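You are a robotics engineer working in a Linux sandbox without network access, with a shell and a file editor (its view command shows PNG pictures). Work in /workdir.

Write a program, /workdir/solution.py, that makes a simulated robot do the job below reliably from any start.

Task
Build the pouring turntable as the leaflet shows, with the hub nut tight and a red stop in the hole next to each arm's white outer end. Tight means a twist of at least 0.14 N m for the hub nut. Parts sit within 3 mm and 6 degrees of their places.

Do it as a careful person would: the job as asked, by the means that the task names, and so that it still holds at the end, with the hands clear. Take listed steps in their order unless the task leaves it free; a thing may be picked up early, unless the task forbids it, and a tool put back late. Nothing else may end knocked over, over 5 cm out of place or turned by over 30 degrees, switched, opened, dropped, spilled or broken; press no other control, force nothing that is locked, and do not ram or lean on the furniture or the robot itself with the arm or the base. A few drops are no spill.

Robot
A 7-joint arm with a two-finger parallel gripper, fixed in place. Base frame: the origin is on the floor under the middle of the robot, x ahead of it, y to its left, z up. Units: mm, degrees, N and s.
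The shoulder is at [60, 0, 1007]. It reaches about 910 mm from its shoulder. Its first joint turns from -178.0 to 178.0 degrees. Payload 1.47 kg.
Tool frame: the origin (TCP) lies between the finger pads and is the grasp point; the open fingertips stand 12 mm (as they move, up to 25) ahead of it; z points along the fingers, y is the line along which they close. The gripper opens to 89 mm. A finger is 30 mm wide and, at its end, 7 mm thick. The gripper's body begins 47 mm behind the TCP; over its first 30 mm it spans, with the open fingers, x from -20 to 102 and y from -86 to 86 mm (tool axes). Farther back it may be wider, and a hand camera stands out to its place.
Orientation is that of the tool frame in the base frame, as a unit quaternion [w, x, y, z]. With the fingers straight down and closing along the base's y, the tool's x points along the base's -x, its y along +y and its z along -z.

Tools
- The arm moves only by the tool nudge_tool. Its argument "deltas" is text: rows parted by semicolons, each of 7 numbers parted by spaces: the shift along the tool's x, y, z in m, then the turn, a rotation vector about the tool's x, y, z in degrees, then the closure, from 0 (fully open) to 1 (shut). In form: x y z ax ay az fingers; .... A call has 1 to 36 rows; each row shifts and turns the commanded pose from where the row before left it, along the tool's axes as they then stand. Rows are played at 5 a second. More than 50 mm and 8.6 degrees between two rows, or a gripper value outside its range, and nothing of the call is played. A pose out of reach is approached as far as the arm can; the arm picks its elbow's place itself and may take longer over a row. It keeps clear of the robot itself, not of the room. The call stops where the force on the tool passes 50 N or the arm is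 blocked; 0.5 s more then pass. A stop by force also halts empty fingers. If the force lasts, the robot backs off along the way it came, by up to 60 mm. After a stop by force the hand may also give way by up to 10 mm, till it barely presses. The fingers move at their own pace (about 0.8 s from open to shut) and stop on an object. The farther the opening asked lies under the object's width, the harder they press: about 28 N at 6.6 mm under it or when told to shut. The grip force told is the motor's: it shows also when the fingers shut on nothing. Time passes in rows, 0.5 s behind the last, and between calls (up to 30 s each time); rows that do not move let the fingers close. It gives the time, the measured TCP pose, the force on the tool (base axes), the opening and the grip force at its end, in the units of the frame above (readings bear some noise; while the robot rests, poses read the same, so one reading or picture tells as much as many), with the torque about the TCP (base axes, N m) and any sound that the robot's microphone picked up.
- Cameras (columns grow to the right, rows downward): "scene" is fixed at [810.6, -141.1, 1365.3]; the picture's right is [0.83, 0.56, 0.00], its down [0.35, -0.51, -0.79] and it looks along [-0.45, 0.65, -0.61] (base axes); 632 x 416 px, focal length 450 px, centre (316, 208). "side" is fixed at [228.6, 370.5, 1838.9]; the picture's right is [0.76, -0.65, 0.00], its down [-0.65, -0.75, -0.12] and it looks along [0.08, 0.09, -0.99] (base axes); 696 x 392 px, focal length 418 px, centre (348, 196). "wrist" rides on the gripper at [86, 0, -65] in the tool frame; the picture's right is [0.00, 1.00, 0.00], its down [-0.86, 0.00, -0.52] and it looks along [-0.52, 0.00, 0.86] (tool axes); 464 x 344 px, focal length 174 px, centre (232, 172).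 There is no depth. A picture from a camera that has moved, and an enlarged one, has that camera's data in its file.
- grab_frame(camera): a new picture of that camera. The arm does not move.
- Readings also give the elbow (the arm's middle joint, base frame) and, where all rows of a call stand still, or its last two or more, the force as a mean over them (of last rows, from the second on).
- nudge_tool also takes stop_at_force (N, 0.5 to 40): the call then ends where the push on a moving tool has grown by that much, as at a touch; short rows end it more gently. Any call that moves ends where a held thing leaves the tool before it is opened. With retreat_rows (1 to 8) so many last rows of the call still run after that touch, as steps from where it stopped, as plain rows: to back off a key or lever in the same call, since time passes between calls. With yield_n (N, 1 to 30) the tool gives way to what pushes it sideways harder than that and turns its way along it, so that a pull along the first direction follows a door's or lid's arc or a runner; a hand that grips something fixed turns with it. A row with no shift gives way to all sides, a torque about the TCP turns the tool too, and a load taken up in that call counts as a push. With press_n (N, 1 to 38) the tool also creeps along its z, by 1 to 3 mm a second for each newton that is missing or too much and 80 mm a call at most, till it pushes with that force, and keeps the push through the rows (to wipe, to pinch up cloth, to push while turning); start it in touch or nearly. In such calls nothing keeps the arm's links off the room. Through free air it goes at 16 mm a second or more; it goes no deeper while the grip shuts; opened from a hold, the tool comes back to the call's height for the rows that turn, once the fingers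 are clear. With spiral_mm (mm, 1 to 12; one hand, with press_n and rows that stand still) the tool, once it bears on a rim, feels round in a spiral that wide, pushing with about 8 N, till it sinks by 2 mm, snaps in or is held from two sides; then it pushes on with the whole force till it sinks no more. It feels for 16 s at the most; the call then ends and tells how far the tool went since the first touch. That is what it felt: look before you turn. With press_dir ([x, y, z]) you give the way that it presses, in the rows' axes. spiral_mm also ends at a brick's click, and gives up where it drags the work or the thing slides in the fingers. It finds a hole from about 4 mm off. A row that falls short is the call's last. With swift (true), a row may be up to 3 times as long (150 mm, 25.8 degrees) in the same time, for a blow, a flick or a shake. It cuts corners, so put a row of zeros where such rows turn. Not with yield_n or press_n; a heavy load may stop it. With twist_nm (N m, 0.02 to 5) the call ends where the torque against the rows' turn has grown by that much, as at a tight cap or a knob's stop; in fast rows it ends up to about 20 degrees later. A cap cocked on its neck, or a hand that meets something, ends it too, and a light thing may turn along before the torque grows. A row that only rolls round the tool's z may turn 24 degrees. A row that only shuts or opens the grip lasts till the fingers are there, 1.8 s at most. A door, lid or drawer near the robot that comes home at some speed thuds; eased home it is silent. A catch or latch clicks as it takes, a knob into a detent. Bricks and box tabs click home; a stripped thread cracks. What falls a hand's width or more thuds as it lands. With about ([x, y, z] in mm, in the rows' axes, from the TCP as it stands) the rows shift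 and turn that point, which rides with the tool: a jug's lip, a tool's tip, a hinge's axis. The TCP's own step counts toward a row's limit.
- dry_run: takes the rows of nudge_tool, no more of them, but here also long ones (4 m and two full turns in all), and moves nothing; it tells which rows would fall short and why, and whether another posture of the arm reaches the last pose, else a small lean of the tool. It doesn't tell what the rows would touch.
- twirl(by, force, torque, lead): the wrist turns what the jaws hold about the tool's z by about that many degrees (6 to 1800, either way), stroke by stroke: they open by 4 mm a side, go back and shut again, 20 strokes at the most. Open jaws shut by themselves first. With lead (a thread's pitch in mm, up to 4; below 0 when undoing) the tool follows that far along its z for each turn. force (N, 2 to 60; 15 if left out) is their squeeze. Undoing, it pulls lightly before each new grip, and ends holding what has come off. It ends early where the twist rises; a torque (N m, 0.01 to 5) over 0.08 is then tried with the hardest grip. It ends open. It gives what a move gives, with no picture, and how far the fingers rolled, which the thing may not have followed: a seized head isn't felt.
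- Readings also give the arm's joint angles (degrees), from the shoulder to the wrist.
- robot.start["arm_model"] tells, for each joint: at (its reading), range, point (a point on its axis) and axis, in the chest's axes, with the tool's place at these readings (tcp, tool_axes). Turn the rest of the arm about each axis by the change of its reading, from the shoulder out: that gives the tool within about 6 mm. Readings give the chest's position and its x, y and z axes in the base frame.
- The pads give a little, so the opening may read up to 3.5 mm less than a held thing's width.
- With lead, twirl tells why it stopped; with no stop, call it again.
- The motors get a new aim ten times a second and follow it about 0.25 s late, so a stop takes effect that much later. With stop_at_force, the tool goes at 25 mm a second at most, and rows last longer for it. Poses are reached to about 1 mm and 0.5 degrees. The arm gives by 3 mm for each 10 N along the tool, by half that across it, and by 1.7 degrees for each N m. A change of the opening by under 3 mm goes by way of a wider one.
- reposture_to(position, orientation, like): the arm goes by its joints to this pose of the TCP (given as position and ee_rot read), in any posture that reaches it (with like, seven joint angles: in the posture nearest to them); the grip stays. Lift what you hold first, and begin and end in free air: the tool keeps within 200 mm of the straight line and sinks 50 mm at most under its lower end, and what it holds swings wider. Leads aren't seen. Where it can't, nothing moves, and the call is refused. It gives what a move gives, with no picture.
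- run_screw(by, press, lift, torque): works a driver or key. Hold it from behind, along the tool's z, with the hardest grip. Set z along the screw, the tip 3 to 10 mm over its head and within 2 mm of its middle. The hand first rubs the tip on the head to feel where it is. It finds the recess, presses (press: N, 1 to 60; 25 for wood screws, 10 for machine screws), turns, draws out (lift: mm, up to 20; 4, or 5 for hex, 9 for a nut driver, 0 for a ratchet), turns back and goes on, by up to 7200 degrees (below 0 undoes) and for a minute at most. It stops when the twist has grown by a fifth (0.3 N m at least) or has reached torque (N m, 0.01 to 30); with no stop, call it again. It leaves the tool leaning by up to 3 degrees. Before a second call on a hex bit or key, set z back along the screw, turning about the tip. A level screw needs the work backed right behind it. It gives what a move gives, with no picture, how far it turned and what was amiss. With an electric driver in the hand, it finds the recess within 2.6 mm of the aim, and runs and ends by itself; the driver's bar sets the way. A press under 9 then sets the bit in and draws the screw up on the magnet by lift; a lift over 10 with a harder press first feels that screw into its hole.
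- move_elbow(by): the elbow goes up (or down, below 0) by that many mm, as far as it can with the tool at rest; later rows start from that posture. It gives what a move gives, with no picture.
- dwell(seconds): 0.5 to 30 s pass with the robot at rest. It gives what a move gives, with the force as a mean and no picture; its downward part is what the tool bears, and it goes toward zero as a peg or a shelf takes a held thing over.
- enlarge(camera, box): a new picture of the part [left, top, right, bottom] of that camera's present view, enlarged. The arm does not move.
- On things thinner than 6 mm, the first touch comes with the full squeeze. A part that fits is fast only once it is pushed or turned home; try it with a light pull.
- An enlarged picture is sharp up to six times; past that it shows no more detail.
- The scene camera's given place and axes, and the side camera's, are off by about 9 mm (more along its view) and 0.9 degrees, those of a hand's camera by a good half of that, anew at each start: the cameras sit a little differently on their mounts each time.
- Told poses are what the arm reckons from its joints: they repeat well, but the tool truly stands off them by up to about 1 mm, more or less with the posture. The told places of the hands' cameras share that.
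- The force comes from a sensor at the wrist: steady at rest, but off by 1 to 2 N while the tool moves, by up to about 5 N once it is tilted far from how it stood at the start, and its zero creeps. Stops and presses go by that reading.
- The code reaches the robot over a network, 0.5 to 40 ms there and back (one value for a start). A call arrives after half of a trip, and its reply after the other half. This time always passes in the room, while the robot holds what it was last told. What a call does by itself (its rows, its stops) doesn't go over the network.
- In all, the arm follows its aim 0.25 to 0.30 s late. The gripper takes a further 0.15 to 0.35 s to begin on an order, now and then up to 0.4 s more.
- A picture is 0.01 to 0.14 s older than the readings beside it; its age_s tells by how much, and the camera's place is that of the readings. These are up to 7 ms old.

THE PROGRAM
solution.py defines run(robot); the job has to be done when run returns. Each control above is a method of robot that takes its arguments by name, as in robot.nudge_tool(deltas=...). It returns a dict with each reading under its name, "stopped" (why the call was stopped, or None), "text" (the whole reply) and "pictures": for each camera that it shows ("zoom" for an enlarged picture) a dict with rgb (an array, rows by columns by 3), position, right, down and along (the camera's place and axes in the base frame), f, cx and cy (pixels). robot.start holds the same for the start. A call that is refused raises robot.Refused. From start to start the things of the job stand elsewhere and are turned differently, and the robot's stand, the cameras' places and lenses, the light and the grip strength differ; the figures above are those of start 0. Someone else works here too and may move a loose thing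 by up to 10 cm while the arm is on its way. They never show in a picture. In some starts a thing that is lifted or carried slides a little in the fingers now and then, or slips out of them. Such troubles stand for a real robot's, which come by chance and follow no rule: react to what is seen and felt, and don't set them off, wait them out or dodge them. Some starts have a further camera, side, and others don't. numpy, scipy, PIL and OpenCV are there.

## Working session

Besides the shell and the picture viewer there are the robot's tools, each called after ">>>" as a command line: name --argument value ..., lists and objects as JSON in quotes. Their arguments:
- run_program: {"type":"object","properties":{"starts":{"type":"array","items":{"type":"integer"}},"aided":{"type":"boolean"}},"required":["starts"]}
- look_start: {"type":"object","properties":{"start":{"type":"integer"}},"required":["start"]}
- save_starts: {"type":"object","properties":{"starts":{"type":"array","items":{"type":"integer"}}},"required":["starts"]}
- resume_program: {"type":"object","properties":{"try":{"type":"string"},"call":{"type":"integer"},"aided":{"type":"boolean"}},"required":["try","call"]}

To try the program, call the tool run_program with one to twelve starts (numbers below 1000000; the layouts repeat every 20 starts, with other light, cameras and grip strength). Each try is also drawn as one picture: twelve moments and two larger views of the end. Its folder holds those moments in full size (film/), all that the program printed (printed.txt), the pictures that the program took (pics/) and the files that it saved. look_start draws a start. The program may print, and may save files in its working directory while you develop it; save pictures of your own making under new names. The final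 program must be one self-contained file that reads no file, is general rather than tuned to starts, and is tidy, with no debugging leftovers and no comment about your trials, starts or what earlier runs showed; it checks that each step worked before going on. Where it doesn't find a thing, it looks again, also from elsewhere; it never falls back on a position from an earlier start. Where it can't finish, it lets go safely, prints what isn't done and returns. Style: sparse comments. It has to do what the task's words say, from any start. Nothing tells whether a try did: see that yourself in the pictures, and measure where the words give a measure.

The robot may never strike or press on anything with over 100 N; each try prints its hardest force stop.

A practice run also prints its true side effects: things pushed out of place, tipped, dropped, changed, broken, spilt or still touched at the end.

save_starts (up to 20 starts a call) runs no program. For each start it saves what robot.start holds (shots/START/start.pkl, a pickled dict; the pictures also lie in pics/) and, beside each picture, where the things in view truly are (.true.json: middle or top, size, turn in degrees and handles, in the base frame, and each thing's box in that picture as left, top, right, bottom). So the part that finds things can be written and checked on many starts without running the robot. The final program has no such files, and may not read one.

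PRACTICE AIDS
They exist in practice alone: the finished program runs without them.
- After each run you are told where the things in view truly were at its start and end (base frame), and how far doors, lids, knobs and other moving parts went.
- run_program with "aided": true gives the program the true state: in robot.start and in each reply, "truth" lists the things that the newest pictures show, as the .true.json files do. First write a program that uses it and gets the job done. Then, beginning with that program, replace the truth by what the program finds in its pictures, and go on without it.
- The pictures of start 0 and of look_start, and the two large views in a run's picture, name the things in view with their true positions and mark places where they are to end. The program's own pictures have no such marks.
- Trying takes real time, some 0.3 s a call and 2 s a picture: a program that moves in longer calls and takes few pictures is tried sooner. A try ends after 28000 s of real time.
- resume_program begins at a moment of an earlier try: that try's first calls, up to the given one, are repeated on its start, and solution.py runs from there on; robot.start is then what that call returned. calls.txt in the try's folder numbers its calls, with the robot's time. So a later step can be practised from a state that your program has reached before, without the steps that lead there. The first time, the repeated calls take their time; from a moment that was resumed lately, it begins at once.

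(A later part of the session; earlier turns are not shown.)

>>> run_program --starts '[132,133,134,135,136,137,138,139]'

```text
start 132: the program ran to its end; ended at 794 s after 394 calls; force stops 0; side effects: none; picture: runs/036_start132/film.png
truly, at the start (base frame, mm): ball cage middle [655.0, 368.0, 749.0], turned 21.0 degrees; steel ball middle [457.0, 249.0, 750.0], turned -157.0 degrees; steel ball middle [524.0, 168.0, 750.0], turned 154.0 degrees; steel ball middle [506.0, 321.0, 750.0], turned 122.0 degrees; steel ball middle [246.0, 342.0, 739.0], turned -30.0 degrees; steel ball middle [388.0, 381.0, 750.0], turned -141.0 degrees; steel ball middle [582.0, 223.0, 750.0], turned -10.0 degrees; turntable platter middle [198.0, 743.0, 756.0], turned -45.0 degrees; turntable arm middle [-32.0, 684.0, 748.0], turned 166.0 degrees; canvas stop middle [137.0, 437.0, 747.0], turned 78.0 degrees; turntable arm middle [59.0, 641.0, 748.0], turned 45.0 degrees; canvas stop middle [187.0, 387.0, 747.0], turned -120.0 degrees; turntable arm middle [100.0, 600.0, 748.0], turned 45.0 degrees; canvas stop middle [257.0, 380.0, 754.0], turned -131.0 degrees; turntable arm middle [135.0, 520.0, 748.0], turned 44.0 degrees; canvas stop middle [314.0, 364.0, 758.0], turned 54.0 degrees
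truly, at the end (base frame, mm): ball cage middle [354.0, 523.0, 769.0], turned 85.0 degrees; steel ball middle [348.0, 455.0, 770.0], turned -137.0 degrees; steel ball middle [291.0, 495.0, 770.0], turned -156.0 degrees; steel ball middle [360.0, 591.0, 770.0], turned 151.0 degrees; steel ball middle [298.0, 562.0, 770.0], turned -21.0 degrees; steel ball middle [416.0, 552.0, 770.0], turned -131.0 degrees; steel ball middle [408.0, 484.0, 770.0], turned 19.0 degrees; turntable platter middle [353.0, 523.0, 795.0], turned -12.0 degrees; turntable arm middle [336.0, 442.0, 795.0], turned -102.0 degrees; canvas stop middle [328.0, 403.0, 807.0], turned 78.0 degrees; turntable arm middle [371.0, 604.0, 795.0], turned 78.0 degrees; canvas stop middle [379.0, 643.0, 807.0], turned -39.0 degrees; turntable arm middle [434.0, 506.0, 795.0], turned -12.0 degrees; canvas stop middle [473.0, 498.0, 807.0], turned 40.0 degrees; turntable arm middle [272.0, 540.0, 795.0], turned 167.0 degrees; canvas stop middle [233.0, 549.0, 807.0], turned 19.0 degrees

start 133: the program ran to its end; ended at 828 s after 416 calls; force stops 0; side effects: none; picture: runs/036_start133/film.png
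truly, at the start (base frame, mm): ball cage middle [617.0, 369.0, 749.0], turned -5.0 degrees; steel ball middle [393.0, 198.0, 739.0], turned -137.0 degrees; steel ball middle [548.0, 209.0, 750.0], turned -47.0 degrees; steel ball middle [570.0, 95.0, 750.0], turned 92.0 degrees; steel ball middle [538.0, 134.0, 750.0], turned 69.0 degrees; steel ball middle [648.0, 209.0, 750.0], turned -157.0 degrees; steel ball middle [426.0, 297.0, 750.0], turned 126.0 degrees; turntable platter middle [233.0, 707.0, 756.0], turned -45.0 degrees; turntable arm middle [-23.0, 684.0, 748.0], turned 39.0 degrees; canvas stop middle [277.0, 570.0, 758.0], turned -51.0 degrees; turntable arm middle [83.0, 596.0, 748.0], turned -137.0 degrees; canvas stop middle [242.0, 412.0, 760.0], turned -45.0 degrees; turntable arm middle [135.0, 565.0, 748.0], turned 45.0 degrees; canvas stop middle [286.0, 409.0, 758.0], turned 59.0 degrees; turntable arm middle [176.0, 524.0, 748.0], turned 45.0 degrees; canvas stop middle [292.0, 322.0, 758.0], turned -41.0 degrees
truly, at the end (base frame, mm): ball cage middle [389.0, 488.0, 769.0], turned 35.0 degrees; steel ball middle [383.0, 557.0, 770.0], turned -126.0 degrees; steel ball middle [327.0, 518.0, 770.0], turned -7.0 degrees; steel ball middle [395.0, 420.0, 770.0], turned -116.0 degrees; steel ball middle [333.0, 449.0, 770.0], turned 147.0 degrees; turntable platter middle [389.0, 488.0, 795.0], turned -89.0 degrees; turntable arm middle [472.0, 490.0, 795.0], turned 1.0 degrees; canvas stop middle [386.0, 611.0, 807.0], turned -54.0 degrees; turntable arm middle [388.0, 571.0, 795.0], turned 92.0 degrees; canvas stop middle [267.0, 486.0, 807.0], turned -44.0 degrees; turntable arm middle [390.0, 405.0, 795.0], turned -90.0 degrees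; canvas stop middle [512.0, 490.0, 807.0], turned 93.0 degrees; turntable arm middle [306.0, 486.0, 795.0], turned -179.0 degrees; canvas stop middle [390.0, 365.0, 807.0], turned -30.0 degrees; hub nut middle [389.0, 488.0, 820.0], turned -75.0 degrees; turntable base middle [389.0, 488.0, 781.0], turned -45.0 degrees

start 134: the program ran to its end; ended at 804 s after 409 calls; force stops 0; side effects: none; picture: runs/036_start134/film.png
truly, at the start (base frame, mm): ball cage middle [748.0, 378.0, 749.0], turned 130.0 degrees; steel ball middle [341.0, 640.0, 750.0], turned 155.0 degrees; steel ball middle [633.0, 474.0, 750.0], turned 67.0 degrees; steel ball middle [626.0, 165.0, 750.0], turned 121.0 degrees; steel ball middle [529.0, 222.0, 750.0], turned 118.0 degrees; steel ball middle [671.0, 287.0, 750.0], turned 43.0 degrees; steel ball middle [653.0, 228.0, 750.0], turned 72.0 degrees; turntable platter middle [304.0, 778.0, 756.0], turned -45.0 degrees; turntable arm middle [67.0, 726.0, 748.0], turned -37.0 degrees; canvas stop middle [314.0, 535.0, 758.0], turned 109.0 degrees; turntable arm middle [165.0, 677.0, 748.0], turned 45.0 degrees; canvas stop middle [312.0, 482.0, 760.0], turned -45.0 degrees; turntable arm middle [206.0, 636.0, 748.0], turned 45.0 degrees; canvas stop middle [298.0, 417.0, 747.0], turned 174.0 degrees; turntable arm middle [247.0, 595.0, 748.0], turned 45.0 degrees; canvas stop middle [386.0, 447.0, 758.0], turned -91.0 degrees
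truly, at the end (base frame, mm): ball cage middle [460.0, 559.0, 769.0], turned 66.0 degrees; steel ball middle [421.0, 614.0, 770.0], turned 154.0 degrees; steel ball middle [432.0, 497.0, 770.0], turned 89.0 degrees; steel ball middle [500.0, 503.0, 770.0], turned 151.0 degrees; steel ball middle [488.0, 620.0, 770.0], turned 158.0 degrees; steel ball middle [528.0, 566.0, 770.0], turned 62.0 degrees; steel ball middle [392.0, 552.0, 770.0], turned 102.0 degrees; turntable platter middle [460.0, 559.0, 795.0], turned -1.0 degrees; turntable arm middle [377.0, 561.0, 795.0], turned 178.0 degrees; canvas stop middle [583.0, 557.0, 807.0], turned 137.0 degrees; turntable arm middle [461.0, 642.0, 795.0], turned 89.0 degrees; canvas stop middle [459.0, 436.0, 807.0], turned -2.0 degrees; turntable arm middle [543.0, 558.0, 795.0], turned -1.0 degrees; canvas stop middle [337.0, 562.0, 807.0], turned -172.0 degrees; turntable arm middle [459.0, 476.0, 795.0], turned -90.0 degrees; canvas stop middle [462.0, 682.0, 807.0], turned 6.0 degrees

start 135: the program ran to its end; ended at 830 s after 424 calls; force stops 0; side effects: none; picture: runs/036_start135/film.png
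truly, at the start (base frame, mm): ball cage middle [712.0, 313.0, 749.0], turned 119.0 degrees; steel ball middle [558.0, 93.0, 739.0], turned 141.0 degrees; steel ball middle [634.0, 225.0, 750.0], turned -142.0 degrees; steel ball middle [639.0, 485.0, 750.0], turned -64.0 degrees; steel ball middle [530.0, 359.0, 750.0], turned 109.0 degrees; steel ball middle [547.0, 167.0, 750.0], turned -168.0 degrees; steel ball middle [499.0, 158.0, 739.0], turned -4.0 degrees; turntable platter middle [254.0, 757.0, 756.0], turned -41.0 degrees; turntable arm middle [55.0, 716.0, 747.0], turned -51.0 degrees; canvas stop middle [237.0, 419.0, 747.0], turned -160.0 degrees; turntable arm middle [119.0, 599.0, 748.0], turned 27.0 degrees; canvas stop middle [318.0, 465.0, 758.0], turned 77.0 degrees; turntable arm middle [206.0, 565.0, 748.0], turned 45.0 degrees; canvas stop middle [372.0, 397.0, 758.0], turned -94.0 degrees; turntable arm middle [210.0, 506.0, 748.0], turned 45.0 degrees; canvas stop middle [364.0, 346.0, 754.0], turned -1.0 degrees
truly, at the end (base frame, mm): ball cage middle [460.0, 488.0, 769.0], turned -154.0 degrees; steel ball middle [521.0, 517.0, 770.0], turned 142.0 degrees; steel ball middle [465.0, 555.0, 770.0], turned -112.0 degrees; steel ball middle [398.0, 459.0, 770.0], turned -24.0 degrees; steel ball middle [454.0, 421.0, 770.0], turned 119.0 degrees; steel ball middle [516.0, 450.0, 770.0], turned -137.0 degrees; steel ball middle [403.0, 527.0, 770.0], turned 7.0 degrees; turntable platter middle [459.0, 488.0, 795.0], turned 1.0 degrees; turntable arm middle [376.0, 487.0, 795.0], turned -179.0 degrees; canvas stop middle [462.0, 365.0, 807.0], turned -169.0 degrees; turntable arm middle [458.0, 572.0, 795.0], turned 91.0 degrees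; canvas stop middle [337.0, 486.0, 807.0], turned 6.0 degrees; turntable arm middle [542.0, 489.0, 795.0], turned 0.0 degrees; canvas stop middle [583.0, 489.0, 807.0], turned 108.0 degrees; turntable arm middle [461.0, 405.0, 795.0], turned -89.0 degrees; canvas stop middle [457.0, 612.0, 807.0], turned 34.0 degrees

start 136: the program ran to its end; ended at 777 s after 387 calls; force stops 0; side effects: none; picture: runs/036_start136/film.png
truly, at the start (base frame, mm): ball cage middle [589.0, 312.0, 749.0], turned 144.0 degrees; steel ball middle [396.0, 248.0, 750.0], turned 54.0 degrees; steel ball middle [284.0, 238.0, 739.0], turned 114.0 degrees; steel ball middle [406.0, 406.0, 750.0], turned 114.0 degrees; steel ball middle [469.0, 241.0, 750.0], turned 75.0 degrees; steel ball middle [436.0, 101.0, 750.0], turned -78.0 degrees; steel ball middle [365.0, 366.0, 750.0], turned -16.0 degrees; turntable platter middle [162.0, 707.0, 756.0], turned -45.0 degrees; turntable arm middle [-87.0, 677.0, 748.0], turned -114.0 degrees; canvas stop middle [192.0, 544.0, 758.0], turned 68.0 degrees; turntable arm middle [23.0, 606.0, 748.0], turned 45.0 degrees; canvas stop middle [124.0, 391.0, 747.0], turned 151.0 degrees; turntable arm middle [64.0, 565.0, 748.0], turned 45.0 degrees; canvas stop middle [223.0, 347.0, 758.0], turned -163.0 degrees; turntable arm middle [105.0, 524.0, 748.0], turned 45.0 degrees; canvas stop middle [291.0, 347.0, 758.0], turned -60.0 degrees
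truly, at the end (base frame, mm): ball cage middle [318.0, 486.0, 769.0], turned 165.0 degrees; steel ball middle [252.0, 503.0, 770.0], turned 84.0 degrees; steel ball middle [336.0, 420.0, 770.0], turned 125.0 degrees; steel ball middle [270.0, 438.0, 770.0], turned 66.0 degrees; steel ball middle [299.0, 552.0, 770.0], turned 105.0 degrees; steel ball middle [383.0, 468.0, 770.0], turned -35.0 degrees; steel ball middle [365.0, 534.0, 770.0], turned -6.0 degrees; turntable platter middle [318.0, 487.0, 795.0], turned 0.0 degrees; turntable arm middle [401.0, 487.0, 795.0], turned 1.0 degrees; canvas stop middle [441.0, 488.0, 807.0], turned 40.0 degrees; turntable arm middle [317.0, 569.0, 795.0], turned 91.0 degrees; canvas stop middle [316.0, 609.0, 807.0], turned 170.0 degrees; turntable arm middle [318.0, 404.0, 795.0], turned -90.0 degrees; canvas stop middle [318.0, 364.0, 807.0], turned 117.0 degrees; turntable arm middle [235.0, 486.0, 795.0], turned -180.0 degrees; canvas stop middle [194.0, 486.0, 807.0], turned -160.0 degrees

start 137: the program ran to its end; ended at 788 s after 397 calls; force stops 0; side effects: none; picture: runs/036_start137/film.png
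truly, at the start (base frame, mm): ball cage middle [691.0, 312.0, 749.0], turned -80.0 degrees; steel ball middle [510.0, 141.0, 750.0], turned -2.0 degrees; steel ball middle [479.0, 104.0, 739.0], turned -98.0 degrees; steel ball middle [547.0, 521.0, 750.0], turned 75.0 degrees; steel ball middle [453.0, 217.0, 750.0], turned 85.0 degrees; steel ball middle [612.0, 153.0, 750.0], turned -62.0 degrees; steel ball middle [497.0, 394.0, 750.0], turned -122.0 degrees; turntable platter middle [200.0, 747.0, 756.0], turned -44.0 degrees; turntable arm middle [53.0, 647.0, 748.0], turned 45.0 degrees; canvas stop middle [191.0, 475.0, 758.0], turned -118.0 degrees; turntable arm middle [94.0, 606.0, 748.0], turned 45.0 degrees; canvas stop middle [264.0, 444.0, 758.0], turned 28.0 degrees; turntable arm middle [135.0, 565.0, 748.0], turned 45.0 degrees; canvas stop middle [324.0, 377.0, 758.0], turned 126.0 degrees; turntable arm middle [176.0, 524.0, 748.0], turned 45.0 degrees; canvas stop middle [315.0, 265.0, 747.0], turned 150.0 degrees
truly, at the end (base frame, mm): ball cage middle [389.0, 488.0, 769.0], turned -55.0 degrees; steel ball middle [428.0, 432.0, 770.0], turned 37.0 degrees; steel ball middle [419.0, 549.0, 770.0], turned -88.0 degrees; steel ball middle [321.0, 483.0, 770.0], turned -45.0 degrees; steel ball middle [457.0, 493.0, 770.0], turned 114.0 degrees; steel ball middle [360.0, 426.0, 770.0], turned -36.0 degrees; steel ball middle [351.0, 545.0, 770.0], turned -103.0 degrees; turntable platter middle [389.0, 488.0, 795.0], turned -1.0 degrees; turntable arm middle [472.0, 487.0, 795.0], turned -1.0 degrees; canvas stop middle [387.0, 364.0, 807.0], turned 168.0 degrees; turntable arm middle [390.0, 571.0, 795.0], turned 90.0 degrees; canvas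 stop middle [512.0, 486.0, 807.0], turned 10.0 degrees; turntable arm middle [306.0, 488.0, 795.0], turned 180.0 degrees; canvas stop middle [390.0, 611.0, 807.0], turned 145.0 degrees; turntable arm middle [388.0, 404.0, 795.0], turned -91.0 degrees; canvas stop middle [266.0, 488.0, 807.0], turned 175.0 degrees

start 138: the program ran to its end; ended at 909 s after 458 calls; force stops 0; side effects: none; picture: runs/036_start138/film.png
truly, at the start (base frame, mm): ball cage middle [584.0, 327.0, 749.0], turned -87.0 degrees; steel ball middle [363.0, 186.0, 750.0], turned -36.0 degrees; steel ball middle [363.0, 250.0, 750.0], turned -12.0 degrees; steel ball middle [411.0, 199.0, 750.0], turned 41.0 degrees; steel ball middle [310.0, 326.0, 750.0], turned 93.0 degrees; steel ball middle [399.0, 101.0, 739.0], turned 110.0 degrees; steel ball middle [568.0, 113.0, 750.0], turned 28.0 degrees; turntable platter middle [266.0, 665.0, 756.0], turned 44.0 degrees; turntable arm middle [30.0, 722.0, 748.0], turned 79.0 degrees; canvas stop middle [186.0, 439.0, 758.0], turned -156.0 degrees; turntable arm middle [59.0, 571.0, 748.0], turned 45.0 degrees; canvas stop middle [194.0, 332.0, 747.0], turned -107.0 degrees; turntable arm middle [100.0, 530.0, 748.0], turned 45.0 degrees; canvas stop middle [286.0, 366.0, 749.0], turned 136.0 degrees; turntable arm middle [141.0, 489.0, 748.0], turned 45.0 degrees; canvas stop middle [284.0, 298.0, 760.0], turned -45.0 degrees
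truly, at the end (base frame, mm): ball cage middle [353.0, 452.0, 769.0], turned -56.0 degrees; steel ball middle [324.0, 390.0, 770.0], turned -16.0 degrees; steel ball middle [392.0, 395.0, 770.0], turned 8.0 degrees; steel ball middle [382.0, 513.0, 770.0], turned 71.0 degrees; steel ball middle [285.0, 447.0, 770.0], turned 103.0 degrees; steel ball middle [421.0, 457.0, 770.0], turned 150.0 degrees; steel ball middle [315.0, 508.0, 770.0], turned 79.0 degrees; turntable platter middle [354.0, 452.0, 795.0], turned 0.0 degrees; turntable arm middle [437.0, 452.0, 795.0], turned 1.0 degrees; canvas stop middle [355.0, 575.0, 807.0], turned -126.0 degrees; turntable arm middle [354.0, 535.0, 795.0], turned 89.0 degrees; canvas stop middle [231.0, 454.0, 807.0], turned -68.0 degrees; turntable arm middle [271.0, 453.0, 795.0], turned 179.0 degrees; canvas stop middle [353.0, 329.0, 807.0], turned -84.0 degrees; turntable arm middle [353.0, 369.0, 795.0], turned -90.0 degrees; canvas stop middle [477.0, 452.0, 807.0], turned -55.0 degrees

start 139: the program ran to its end; ended at 792 s after 404 calls; force stops 0; side effects: none; picture: runs/036_start139/film.png
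truly, at the start (base frame, mm): ball cage middle [660.0, 308.0, 749.0], turned -31.0 degrees; steel ball middle [518.0, 204.0, 750.0], turned -58.0 degrees; steel ball middle [559.0, 144.0, 750.0], turned -127.0 degrees; steel ball middle [451.0, 379.0, 750.0], turned 70.0 degrees; steel ball middle [462.0, 82.0, 750.0], turned -41.0 degrees; steel ball middle [368.0, 153.0, 739.0], turned -43.0 degrees; steel ball middle [366.0, 224.0, 750.0], turned -166.0 degrees; turntable platter middle [202.0, 707.0, 756.0], turned 39.0 degrees; turntable arm middle [-52.0, 655.0, 748.0], turned 49.0 degrees; canvas stop middle [231.0, 517.0, 758.0], turned -107.0 degrees; turntable arm middle [8.0, 548.0, 748.0], turned -178.0 degrees; canvas stop middle [223.0, 404.0, 758.0], turned 0.0 degrees; turntable arm middle [100.0, 530.0, 748.0], turned 45.0 degrees; canvas stop middle [184.0, 321.0, 747.0], turned -46.0 degrees; turntable arm middle [141.0, 489.0, 748.0], turned 45.0 degrees; canvas stop middle [255.0, 288.0, 758.0], turned -37.0 degrees
truly, at the end (base frame, mm): ball cage middle [353.0, 452.0, 769.0], turned 106.0 degrees; steel ball middle [371.0, 387.0, 770.0], turned 140.0 degrees; steel ball middle [400.0, 500.0, 770.0], turned 0.0 degrees; steel ball middle [334.0, 517.0, 770.0], turned -22.0 degrees; steel ball middle [306.0, 403.0, 770.0], turned -145.0 degrees; turntable platter middle [353.0, 452.0, 795.0], turned 1.0 degrees; turntable arm middle [351.0, 535.0, 795.0], turned 92.0 degrees; canvas stop middle [356.0, 329.0, 807.0], turned -120.0 degrees; turntable arm middle [436.0, 454.0, 795.0], turned 2.0 degrees; canvas stop middle [350.0, 575.0, 807.0], turned 3.0 degrees; turntable arm middle [269.0, 450.0, 795.0], turned -179.0 degrees;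 canvas stop middle [229.0, 449.0, 807.0], turned -34.0 degrees; turntable arm middle [355.0, 369.0, 795.0], turned -88.0 degrees; canvas stop middle [476.0, 455.0, 807.0], turned -30.0 degrees; hub nut middle [353.0, 451.0, 820.0], turned -180.0 degrees; turntable base middle [353.0, 451.0, 781.0], turned -45.0 degrees
```

```bash
cd /workdir; ls runs/035_start120; head -40 runs/035_start120/calls.txt | cut -c1-220; for d in runs/035_start*; do echo $d $(wc -l < $d/calls.txt); done
```

```text
calls.txt
film
film.png
pics
printed.txt
solution.py
1 4.8 s nudge_tool
2 4.8 s grab_frame
3 5.3 s enlarge
4 6.6 s move_elbow
5 10.5 s nudge_tool
6 10.5 s enlarge
7 10.6 s enlarge
8 11.4 s move_elbow
9 15.2 s nudge_tool
10 15.2 s enlarge
11 15.2 s enlarge
12 18.9 s nudge_tool
13 19.0 s enlarge
14 19.0 s enlarge
15 24.6 s nudge_tool
16 24.6 s enlarge
17 24.6 s enlarge
18 24.6 s enlarge
19 24.7 s enlarge
20 24.7 s enlarge
21 24.7 s enlarge
22 33.2 s nudge_tool
23 33.2 s enlarge
24 34.8 s nudge_tool
25 34.8 s enlarge
26 38.6 s nudge_tool
27 38.6 s enlarge
28 39.6 s nudge_tool
29 42.0 s nudge_tool
30 43.5 s nudge_tool
31 44.8 s nudge_tool
32 49.0 s nudge_tool
33 49.0 s enlarge
34 49.1 s enlarge
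35 50.3 s nudge_tool
36 56.2 s nudge_tool
37 57.6 s nudge_tool
38 59.5 s nudge_tool
39 59.5 s enlarge
40 62.8 s nudge_tool
runs/035_start120 422
runs/035_start121 414
runs/035_start122 381
runs/035_start123 408
runs/035_start124 411
runs/035_start125 379
runs/035_start126 421
runs/035_start127 438
runs/035_start128 427
runs/035_start129 426
runs/035_start130 386
runs/035_start131 425
```

```bash
cd /workdir; cat dev/showc.py; for d in runs/036_start*; do echo $d $(wc -l < $d/calls.txt) twirls $(grep -c twirl $d/calls.txt) printed: $(cat $d/printed.txt | wc -c); done; ls runs/036_start133/pics | wc -l; ls runs/036_start133/pics | head -30
```

```text
"""Montage of a clean run's pictures by call number. showc.py RUN cols scale n.. (a-b for ranges)"""
import sys,glob,numpy as np,cv2
from PIL import Image
def pics(run):
    files=sorted((f for f in glob.glob('/workdir/runs/%s/pics/*.png'%run) if '/000_' not in f),key=lambda f:int(f.split('/')[-1].split('_')[0]))
    ns=[int(l.split()[0]) for l in open('/workdir/runs/%s/calls.txt'%run) if l.split()[-1] in('enlarge','grab_frame')]
    assert len(ns)==len(files),(len(ns),len(files))
    return dict(zip(ns,files))
if __name__=='__main__':
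    P=pics(sys.argv[1]); w=int(sys.argv[2]); s=float(sys.argv[3]); ims=[]; N=[]
    for a in sys.argv[4:]:
        lo,hi=(map(int,a.split('-')) if '-' in a else (int(a),int(a))); N+=[k for k in P if lo<=k<=hi]
    for n in N:
        im=np.array(Image.open(P[n]).convert('RGB')); im=(255*(im/255)**0.75).astype(np.uint8)
        im=cv2.resize(im,(int(464*s),int(344*s)),interpolation=cv2.INTER_AREA); cv2.putText(im,str(n),(3,14),0,0.5,(255,255,0),2); ims.append(im)
    while len(ims)%w: ims.append(0*ims[0])
    Image.fromarray(np.vstack([np.hstack(ims[i:i+w]) for i in range(0,len(ims),w)])).save('/tmp/m.png'); print(len(N))
runs/036_start132 394 twirls 3 printed: 0
runs/036_start133 416 twirls 3 printed: 0
runs/036_start134 409 twirls 3 printed: 0
runs/036_start135 424 twirls 3 printed: 0
runs/036_start136 387 twirls 3 printed: 0
runs/036_start137 397 twirls 3 printed: 0
runs/036_start138 458 twirls 3 printed: 0
runs/036_start139 404 twirls 3 printed: 0
276
000_scene.json
000_scene.png
000_side.json
000_side.png
000_wrist.json
000_wrist.png
004_wrist.json
004_wrist.png
005_zoom.json
005_zoom.png
009_zoom.json
009_zoom.png
010_zoom.json
010_zoom.png
012_zoom.json
012_zoom.png
013_zoom.json
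013_zoom.png
016_zoom.json
016_zoom.png
017_zoom.json
017_zoom.png
020_zoom.json
020_zoom.png
021_zoom.json
021_zoom.png
022_zoom.json
022_zoom.png
023_zoom.json
023_zoom.png
```

View /workdir/runs/036_start133/film.png

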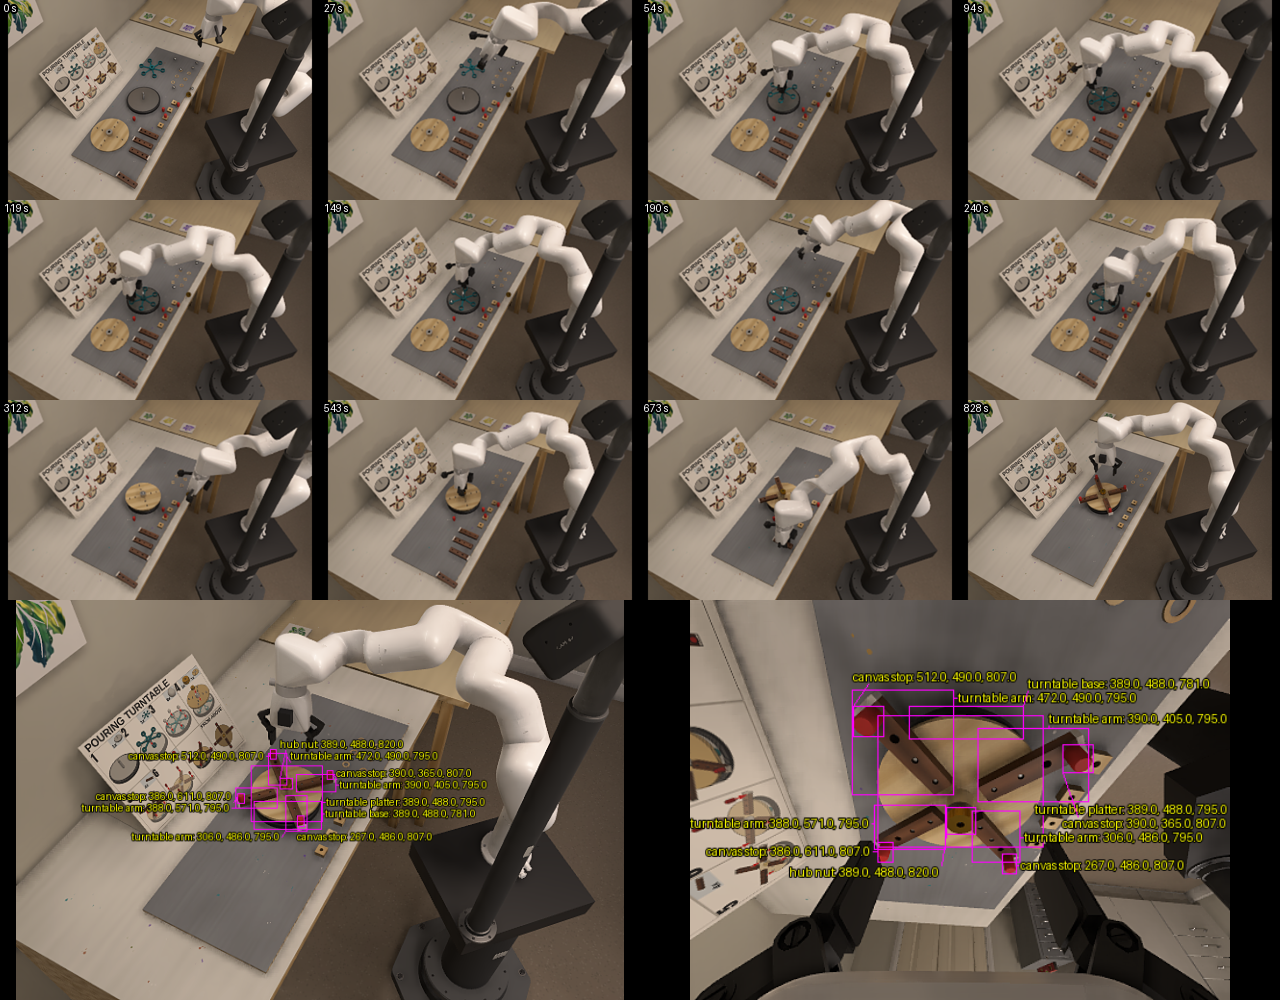

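View /workdir/runs/036_start139/film.png

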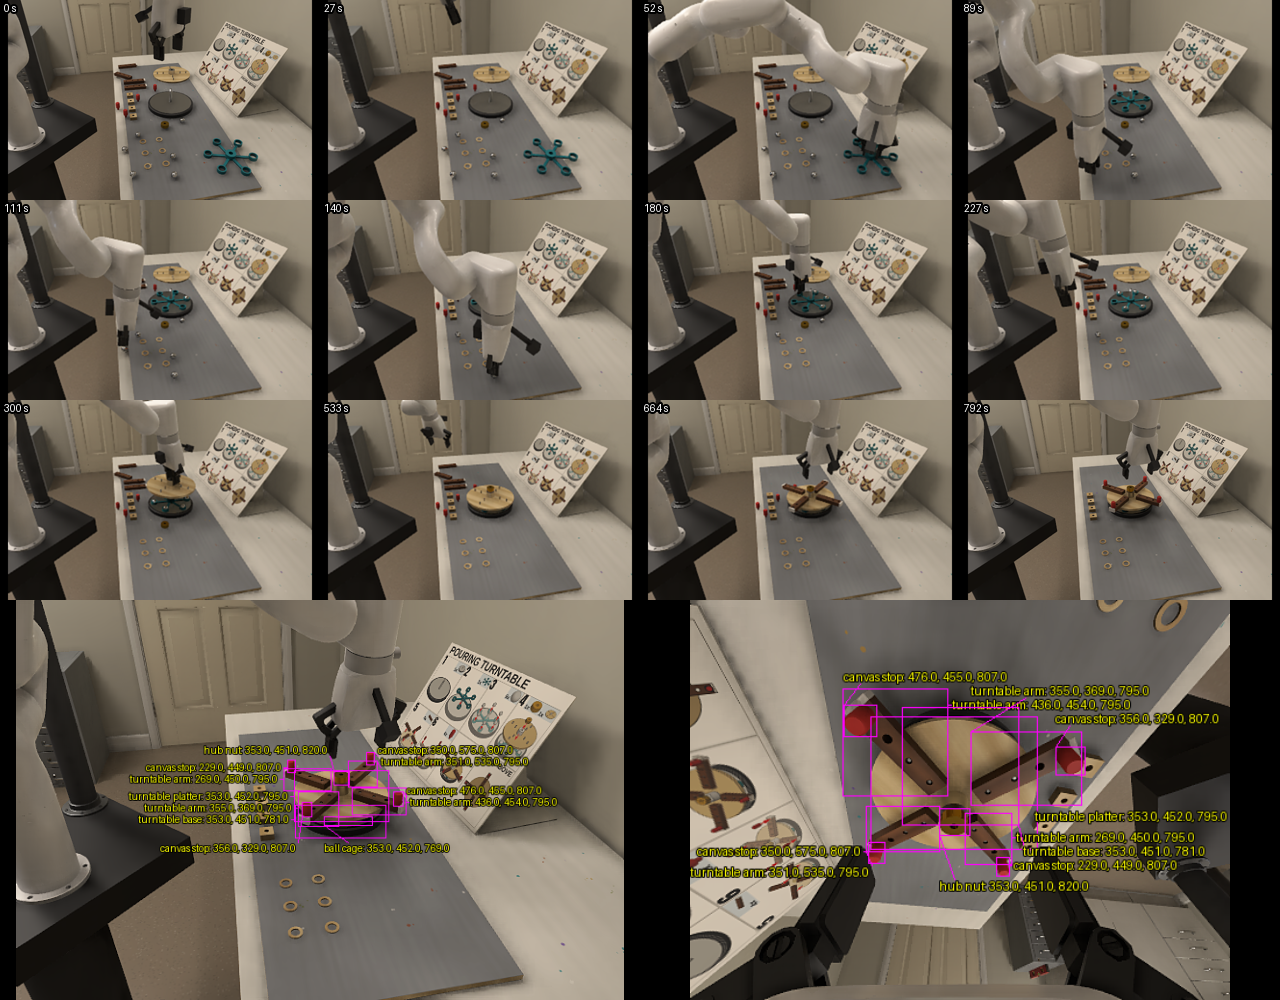

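```bash
cd /workdir; cat runs/036_start133/pics/020_zoom.json; echo; grep -n "^def \|^class \|    def " solution.py | head -200
```

```text
{"position": [340.6, 439.2, 1194.3], "right": [0.7037, -0.7106, 0.0008], "down": [-0.6978, -0.6909, 0.1892], "along": [-0.1338, -0.1337, -0.9819], "f": 374.6, "cx": 500.7, "cy": 354.4, "age_s": 0.014}
15:class Trouble(Exception):
19:def norm(v):
23:def unit(v):
27:def dot(a, b):
31:def rot(degrees):
35:def rotvec(R):
39:def heading(v):
43:def level(yaw):
47:def wrap(angle, period=360):
51:def between(a, b):
55:def swing(a, b):
63:class Pose:
66:    def __init__(self, p, R=np.eye(3)):
70:    def stack(poses):
73:    def __getitem__(self, index):
76:    def __matmul__(self, other):
79:    def __call__(self, points):
82:    def __add__(self, shift):
86:    def inv(self):
91:    def flat(self):
95:    def axis(self):
99:def turned_about(point, R):
103:def alike(a, b, distance, angle):
117:def bearing(p):
121:def tool_turn(yaw, tilt=0.0):
126:def fingertip(opening):
130:def hand_boxes(opening):
145:def corners(low, high):
150:def posture(tool):
166:def strain(tool):
173:def pulled_in(tool):
181:def raised(tool, height):
185:def line(start, goal, step=45.0):
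191:class Arm:
194:    def __init__(self, robot):
198:    def read(self, reply):
205:    def play(self, poses, rest=0, **options):
217:    def move(self, goal, step=45.0, rest=1, **options):
220:    def sweep(self, goal, bend, step):
222:        def parts(pose):
232:        def pose_at(t):
241:    def motion(self, joints):
249:    def unwind(self):
264:    def keep_posture(self):
271:    def travel(self, goal, bend, step):
282:    def set_opening(self, opening):
285:    def grip(self, opening):
292:class Camera:
295:    def __init__(self, robot, arm):
301:    def take(self, target=None, radius=0.0):
313:class View:
314:    def __init__(self, camera, picture):
323:    def pose(self):
326:    def pixels(self, points):
330:    def at_height(self, points, z):
335:    def margin(self, uv):
338:    def sample(self, uv):
343:    def command(self, tool):
347:    def shows(self, points, front=()):
364:def grid(frame, low, high, cell):
370:def colours_at(views, points):
380:def hue_mask(colours, hue, spread, pale, deep):
386:def ring_mean(image, inner, outer, cell):
393:def peaks(score, least, apart, most):
410:def circle(centre, radius, n, tone=ANY):
416:def segment(a, b, n, tone=ANY):
422:def moved(outline, pose):
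426:def silhouette(profile, eye, tone):
453:def box_edges(low, high, eye, tone):
469:def edge_steps(view, outline, span):
482:def edge_score(kind, pose, view):
487:def best_turn(kind, pose, views, turns):
493:def find_edges(view, outline, span):
504:def solve(misfit, x, weight, scale, slack):
516:def fit(kind, guess, views, slack, axes=np.eye(3), spans=(4, 2.5, 1.5, 0.8, 0.5), front=()):
522:    def pose_at(x):
538:        def misfit(x):
557:def turned(profile, gap=3.5):
566:def block(low, high, gap=3.5, top=True):
573:class Kind:
581:    def mask(self, colours):
584:    def scores(self, colours, hidden):
598:    def covers(self, x, y):
601:    def guesses(self, pose, views):
605:    def grip(self):
608:    def fingertips(self, tilt, shift, depth, side):
612:    def holds(self):
622:    def turned_by(self, rolls):
627:class Base(Kind):
631:    def outline(self, eye):
635:class Cage(Kind):
643:    def covers(self, x, y):
648:    def outline(self, eye):
656:class Ball(Kind):
664:    def scores(self, colours, hidden):
671:    def guesses(self, pose, views):
674:    def outline(self, eye):
680:    def in_ring(self, centre, views):
693:class Platter(Kind):
702:    def outline(self, eye):
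707:    def guesses(self, pose, views):
716:class Turned(Kind):
720:    def tilted(self, pose, view, tilt, step):
728:class Nut(Turned):
737:    def mask(self, colours):
741:    def outline(self, eye):
748:    def guesses(self, pose, views):
752:class Beam(Kind):
765:    def fingertips(self, tilt, shift, depth, side):
769:    def covers(self, x, y):
772:    def outline(self, eye):
783:    def guesses(self, pose, views):
787:class Edgewise(Beam):
794:    def holds(self):
800:class Stop(Turned):
808:    def outline(self, eye):
816:    def guesses(self, pose, views):
828:class Holder(Kind):
834:    def covers(self, x, y):
837:    def outline(self, eye):
844:class Part:
845:    def __init__(self, kind, pose, share=1.0):
853:    def middle(self):
857:    def body(self):
861:class Seat(Part):
865:    def __init__(self, kind, parent, offset):
870:    def pose(self):
874:    def goal(self):
879:class Deck(Platter):
882:    def __init__(self, arms):
885:    def outline(self, eye):
892:class Board(Kind):
896:    def outline(self, eye):
906:def find_base(view, height):
921:def finger_edges(opening):
929:def calibrate(camera, base_views, finger_views, base):
931:    def place(x):
945:        def misfit(x):
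954:def find_board(view, base):
964:class Bench:
968:    def __init__(self, board):
982:    def plate(self):
986:    def fitted(self):
990:    def free(self):
993:    def wants(self, kind):
996:    def known(self, kind):
999:    def follow(self, root, pose):
1004:    def spin(self, angle):
1008:    def ground(self, points, inset=0.0):
1015:    def lift(self, body):
1018:    def supports(self, view, point, rise):
1024:    def overhead(self, point):
1028:    def spot(self, kind, views, low, high, rise):
1051:    def best_fits(self, kind, guesses, views, slack, spans, most_lift=3.5):
1057:    def propped(self, kind, guesses, views):
1065:    def measure(self, kind, spot, views):
1067:        def placed(rise, R):
1086:    def on_spindle(self, kind, views):
1095:    def find(self, kind, tiles, others, low, high):
1097:        def same(part, view, better):
1102:        def showing(point, views):
1127:    def scan(self, tiles, others=(), centre=None, half=0.0):
1148:    def others(self, part):
1151:    def obstacles(self, but=None):
1154:    def parkings(self, part):
1167:    def threaded(self, part):
1172:    def in_the_way(self, part):
1186:    def topmost(self, part):
1195:    def adopt(self, part):
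1207:    def freeing_turn(self, part):
1215:    def way_out(self, part, tool):
1229:    def clearance(self, tools, points, width, opening):
1254:def pose_cost(tools):
1260:def with_gaps(bench, tools, costs, points, width, opening, bound):
1269:def seatings(kind, seat):
1276:def best_seating(bench, kind, grasp, seat):
1283:def unseen(bench, part, tools):
1293:def plan_grasp(bench, part, seat, axial=False):
1327:def plan_shove(bench, part):
1342:def plan_drag(bench, part):
1362:def look_pose(target, yaw, tilt, distance):
1368:def over(point, yaw, height):
1374:class Job:
1375:    def __init__(self, robot):
1382:    def go(self, tool):
1390:    def low_way(self, goal):
1396:        def bend(pose):
1406:    def find_bench(self):
1419:    def measure_base(self, first):
1437:    def survey(self):
1444:    def inspect(self, point, half=100.0, aside=110):
1455:    def tries(self, part):
1458:    def search(self, kind):
1460:        def lacking():
1476:    def track(self, root, views, reach, front=()):
1487:    def find_again(self):
1502:    def choose(self, seats):
1515:    def look_at(self, part):
1524:    def take(self, part, goal, axial=False):
1563:    def holds(self):
```

```bash
cd /workdir; sed -n '/^class Job/,$p' solution.py | head -50; tail -120 solution.py
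```

```text
class Job:
    def __init__(self, robot):
        self.robot, self.arm = robot, Arm(robot)
        self.camera = Camera(robot, self.arm)
        self.bench, self.height = None, 900.0
        self.held, self.grasp = None, None
        self.unsure, self.tried = False, []

    def go(self, tool):
        if self.held:
            stopped = self.arm.travel(tool, self.low_way(tool), 26)
        else:
            stopped = self.arm.travel(tool, lambda pose: raised(pose, self.height), 40)
        if stopped:
            raise Trouble("a move was cut short: %s" % stopped)

    def low_way(self, goal):
        """A part is carried just clear of the others, and away from the table's edge."""
        board, plate, ends = self.bench.board, self.bench.plate, np.array([self.arm.tool.p, goal.p])
        hand = [corners(*box) for box in hand_boxes(self.arm.opening)]
        load = np.vstack([self.grasp.inv(self.held.kind.body), *hand])

        def bend(pose):
            depth = min(-50, *(board.inv(ends)[:, 1] + norm((ends - pose.p)[:, :2])))
            pose += max(0, depth - board.inv(pose.p)[1]) * board.R[:, 1]
            floor = board.p[2] + np.interp(norm((pose(load) - plate.p)[:, :2]), (155, 210), (100, 48))
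            return pose + max(0, *(floor - pose(load)[:, 2])) * Z

        return bend

    # ------------------------------------------------------------ looking

    def find_bench(self):
        """Looks for the base from one place after another, first where the scene camera points."""
        scene = self.robot.start["pictures"]["scene"]
        ahead = bearing(scene["position"] + scene["along"] * (750 - scene["position"][2]) / scene["along"][2])
        for yaw in wrap(ahead + np.array([0, -20, 20, -45, 45, -90, 90])).clip(-130, 130):
            with suppress(Trouble):
                self.go(Pose((SHOULDER + 470 * level(yaw)) * [1, 1, 0] + 1100 * Z, tool_turn(yaw, 31)))
                first = self.camera.take()
                self.bench = Bench(find_board(first, self.measure_base(first)))
                self.height = self.bench.board.p[2] + TRAVEL
                return
        raise Trouble("the base was not found")

    def measure_base(self, first):
        """The place of the base that the first picture shows; the camera is calibrated on it."""
        arm, camera = self.arm, self.camera
        camera.mount = Pose(0 * Z)
        for base in find_base(first, 760):
            views.append(self.camera.take(root.middle, 120 if root is bench.platter else 75))
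        pose = self.track(root, views, 44 if root is bench.platter else 29)
        return [seat for seat in bench.seats if (self.sits(seat, pose, views) if seat.root is root else seat.filled)]

    def audit(self):
        """Renews which seats are filled, and what lies round them if a part is gone or the platter comes next."""
        bench, filled = self.bench, self.look_over()
        tipped = [seat for seat in bench.fitted if seat.kind is BEAM and seat not in filled]
        for seat in tipped:
            self.settle(seat)
        if tipped:
            filled = self.look_over()
        lost = any(seat not in filled for seat in bench.fitted)
        for seat in bench.seats:
            seat.filled = seat in filled
        bench.loose = [p for p in bench.loose if all(norm(p.middle - seat.middle) > 8 for seat in filled)]
        if lost or bench.free[:1] == [bench.platter]:
            self.inspect(bench.plate.p, 140)

    def recover(self):
        """Frees the hand after a trouble, and looks at what may have changed."""
        if self.holds():
            self.park()
        elif self.held:
            self.held, self.unsure = None, True
            self.survey()
        if not self.bench.platter.filled:
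            self.clear_way()
        if self.unsure:
            self.unsure = False
            self.find_again()
            if self.bench.cage.filled:
                self.audit()
            self.inspect(self.bench.plate.p, 140)

    def move_aside(self, part):
        """Sets a part down where it can be gripped better; failing that, makes room round it."""
        bench = self.bench
        if bench.threaded(part):
            raise Trouble("the hub nut hangs on its thread")
        ways = [part, Part(EDGEWISE, part.pose)] if part.kind is BEAM else [part]
        if any(self.take(way, pose) for way in ways for pose in bench.parkings(way)):
            return self.park()
        angle = bench.freeing_turn(part)
        if abs(angle) > 8:
            self.turn_platter(np.clip(angle, -60, 60))
        elif part.kind is BEAM:
            self.shove(part)
        raise Trouble("there is no grasp on the %s" % part.kind.name)

    def clear_way(self):
        """Deals with one part that is in the way, and tells whether there was any."""
        for part in self.bench.loose:
            if self.tries(part) < 2 and self.bench.in_the_way(part):
                part = self.look_at(part)
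                if not self.bench.adopt(part):
                    self.move_aside(part)
                return True
        return False

    def step(self):
        """Fits the next part, or makes ready for that."""
        bench = self.bench
        kind = bench.free[0].kind
        seats = [seat for seat in bench.free if seat.kind is kind]
        part, seat = self.choose(seats)
        part = self.look_at(part)
        if bench.adopt(part):
            return
        drag = plan_drag(bench, part)
        if drag and self.tries(part) < 4:
            return self.drag(*drag)
        ready = part.kind is kind and (kind is not NUT or between(part.pose.axis, Z) < 8)
        if not (ready and self.take(part, seat.goal, axial=kind is NUT)):
            return self.move_aside(part)
        self.unsure = True
        if bench.threaded(part):
            self.arm.play([], rest=3, press_n=10)
        else:
            self.insert(seat)
        self.leave_in(seat)
        if kind not in (CAGE, PLATTER) and all(seat.filled for seat in seats):
            self.audit()
        self.unsure = False

    def build(self):
        """Fills the seats in the leaflet's order, as long as there is progress."""
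        self.find_bench()
        self.survey()
        trouble, most, tries = None, 0, 0
        while trouble or self.bench.free:
            if len(self.bench.fitted) > most:
                most, tries = len(self.bench.fitted), 0
            tries += 1
            if tries > 16:
                raise trouble or Trouble("there is no progress")
            try:
                if trouble:
                    self.recover()
                    trouble = None
                elif not self.clear_way():
                    self.step()
            except (Trouble, self.robot.Refused) as error:
                trouble = error

    def give_up(self, trouble):
        missing = [seat.kind.name for seat in self.bench.free] if self.bench else ["everything"]
        print("Not done: %s. Still to be fitted: %s." % (trouble, ", ".join(missing)))
        with suppress(Trouble, self.robot.Refused):
            if self.holds():
                self.park()
            self.arm.move(pulled_in(raised(self.arm.tool, self.height)))


def run(robot):
    job = Job(robot)
    try:
        job.build()
    except (Trouble, robot.Refused) as trouble:
        job.give_up(trouble)
```

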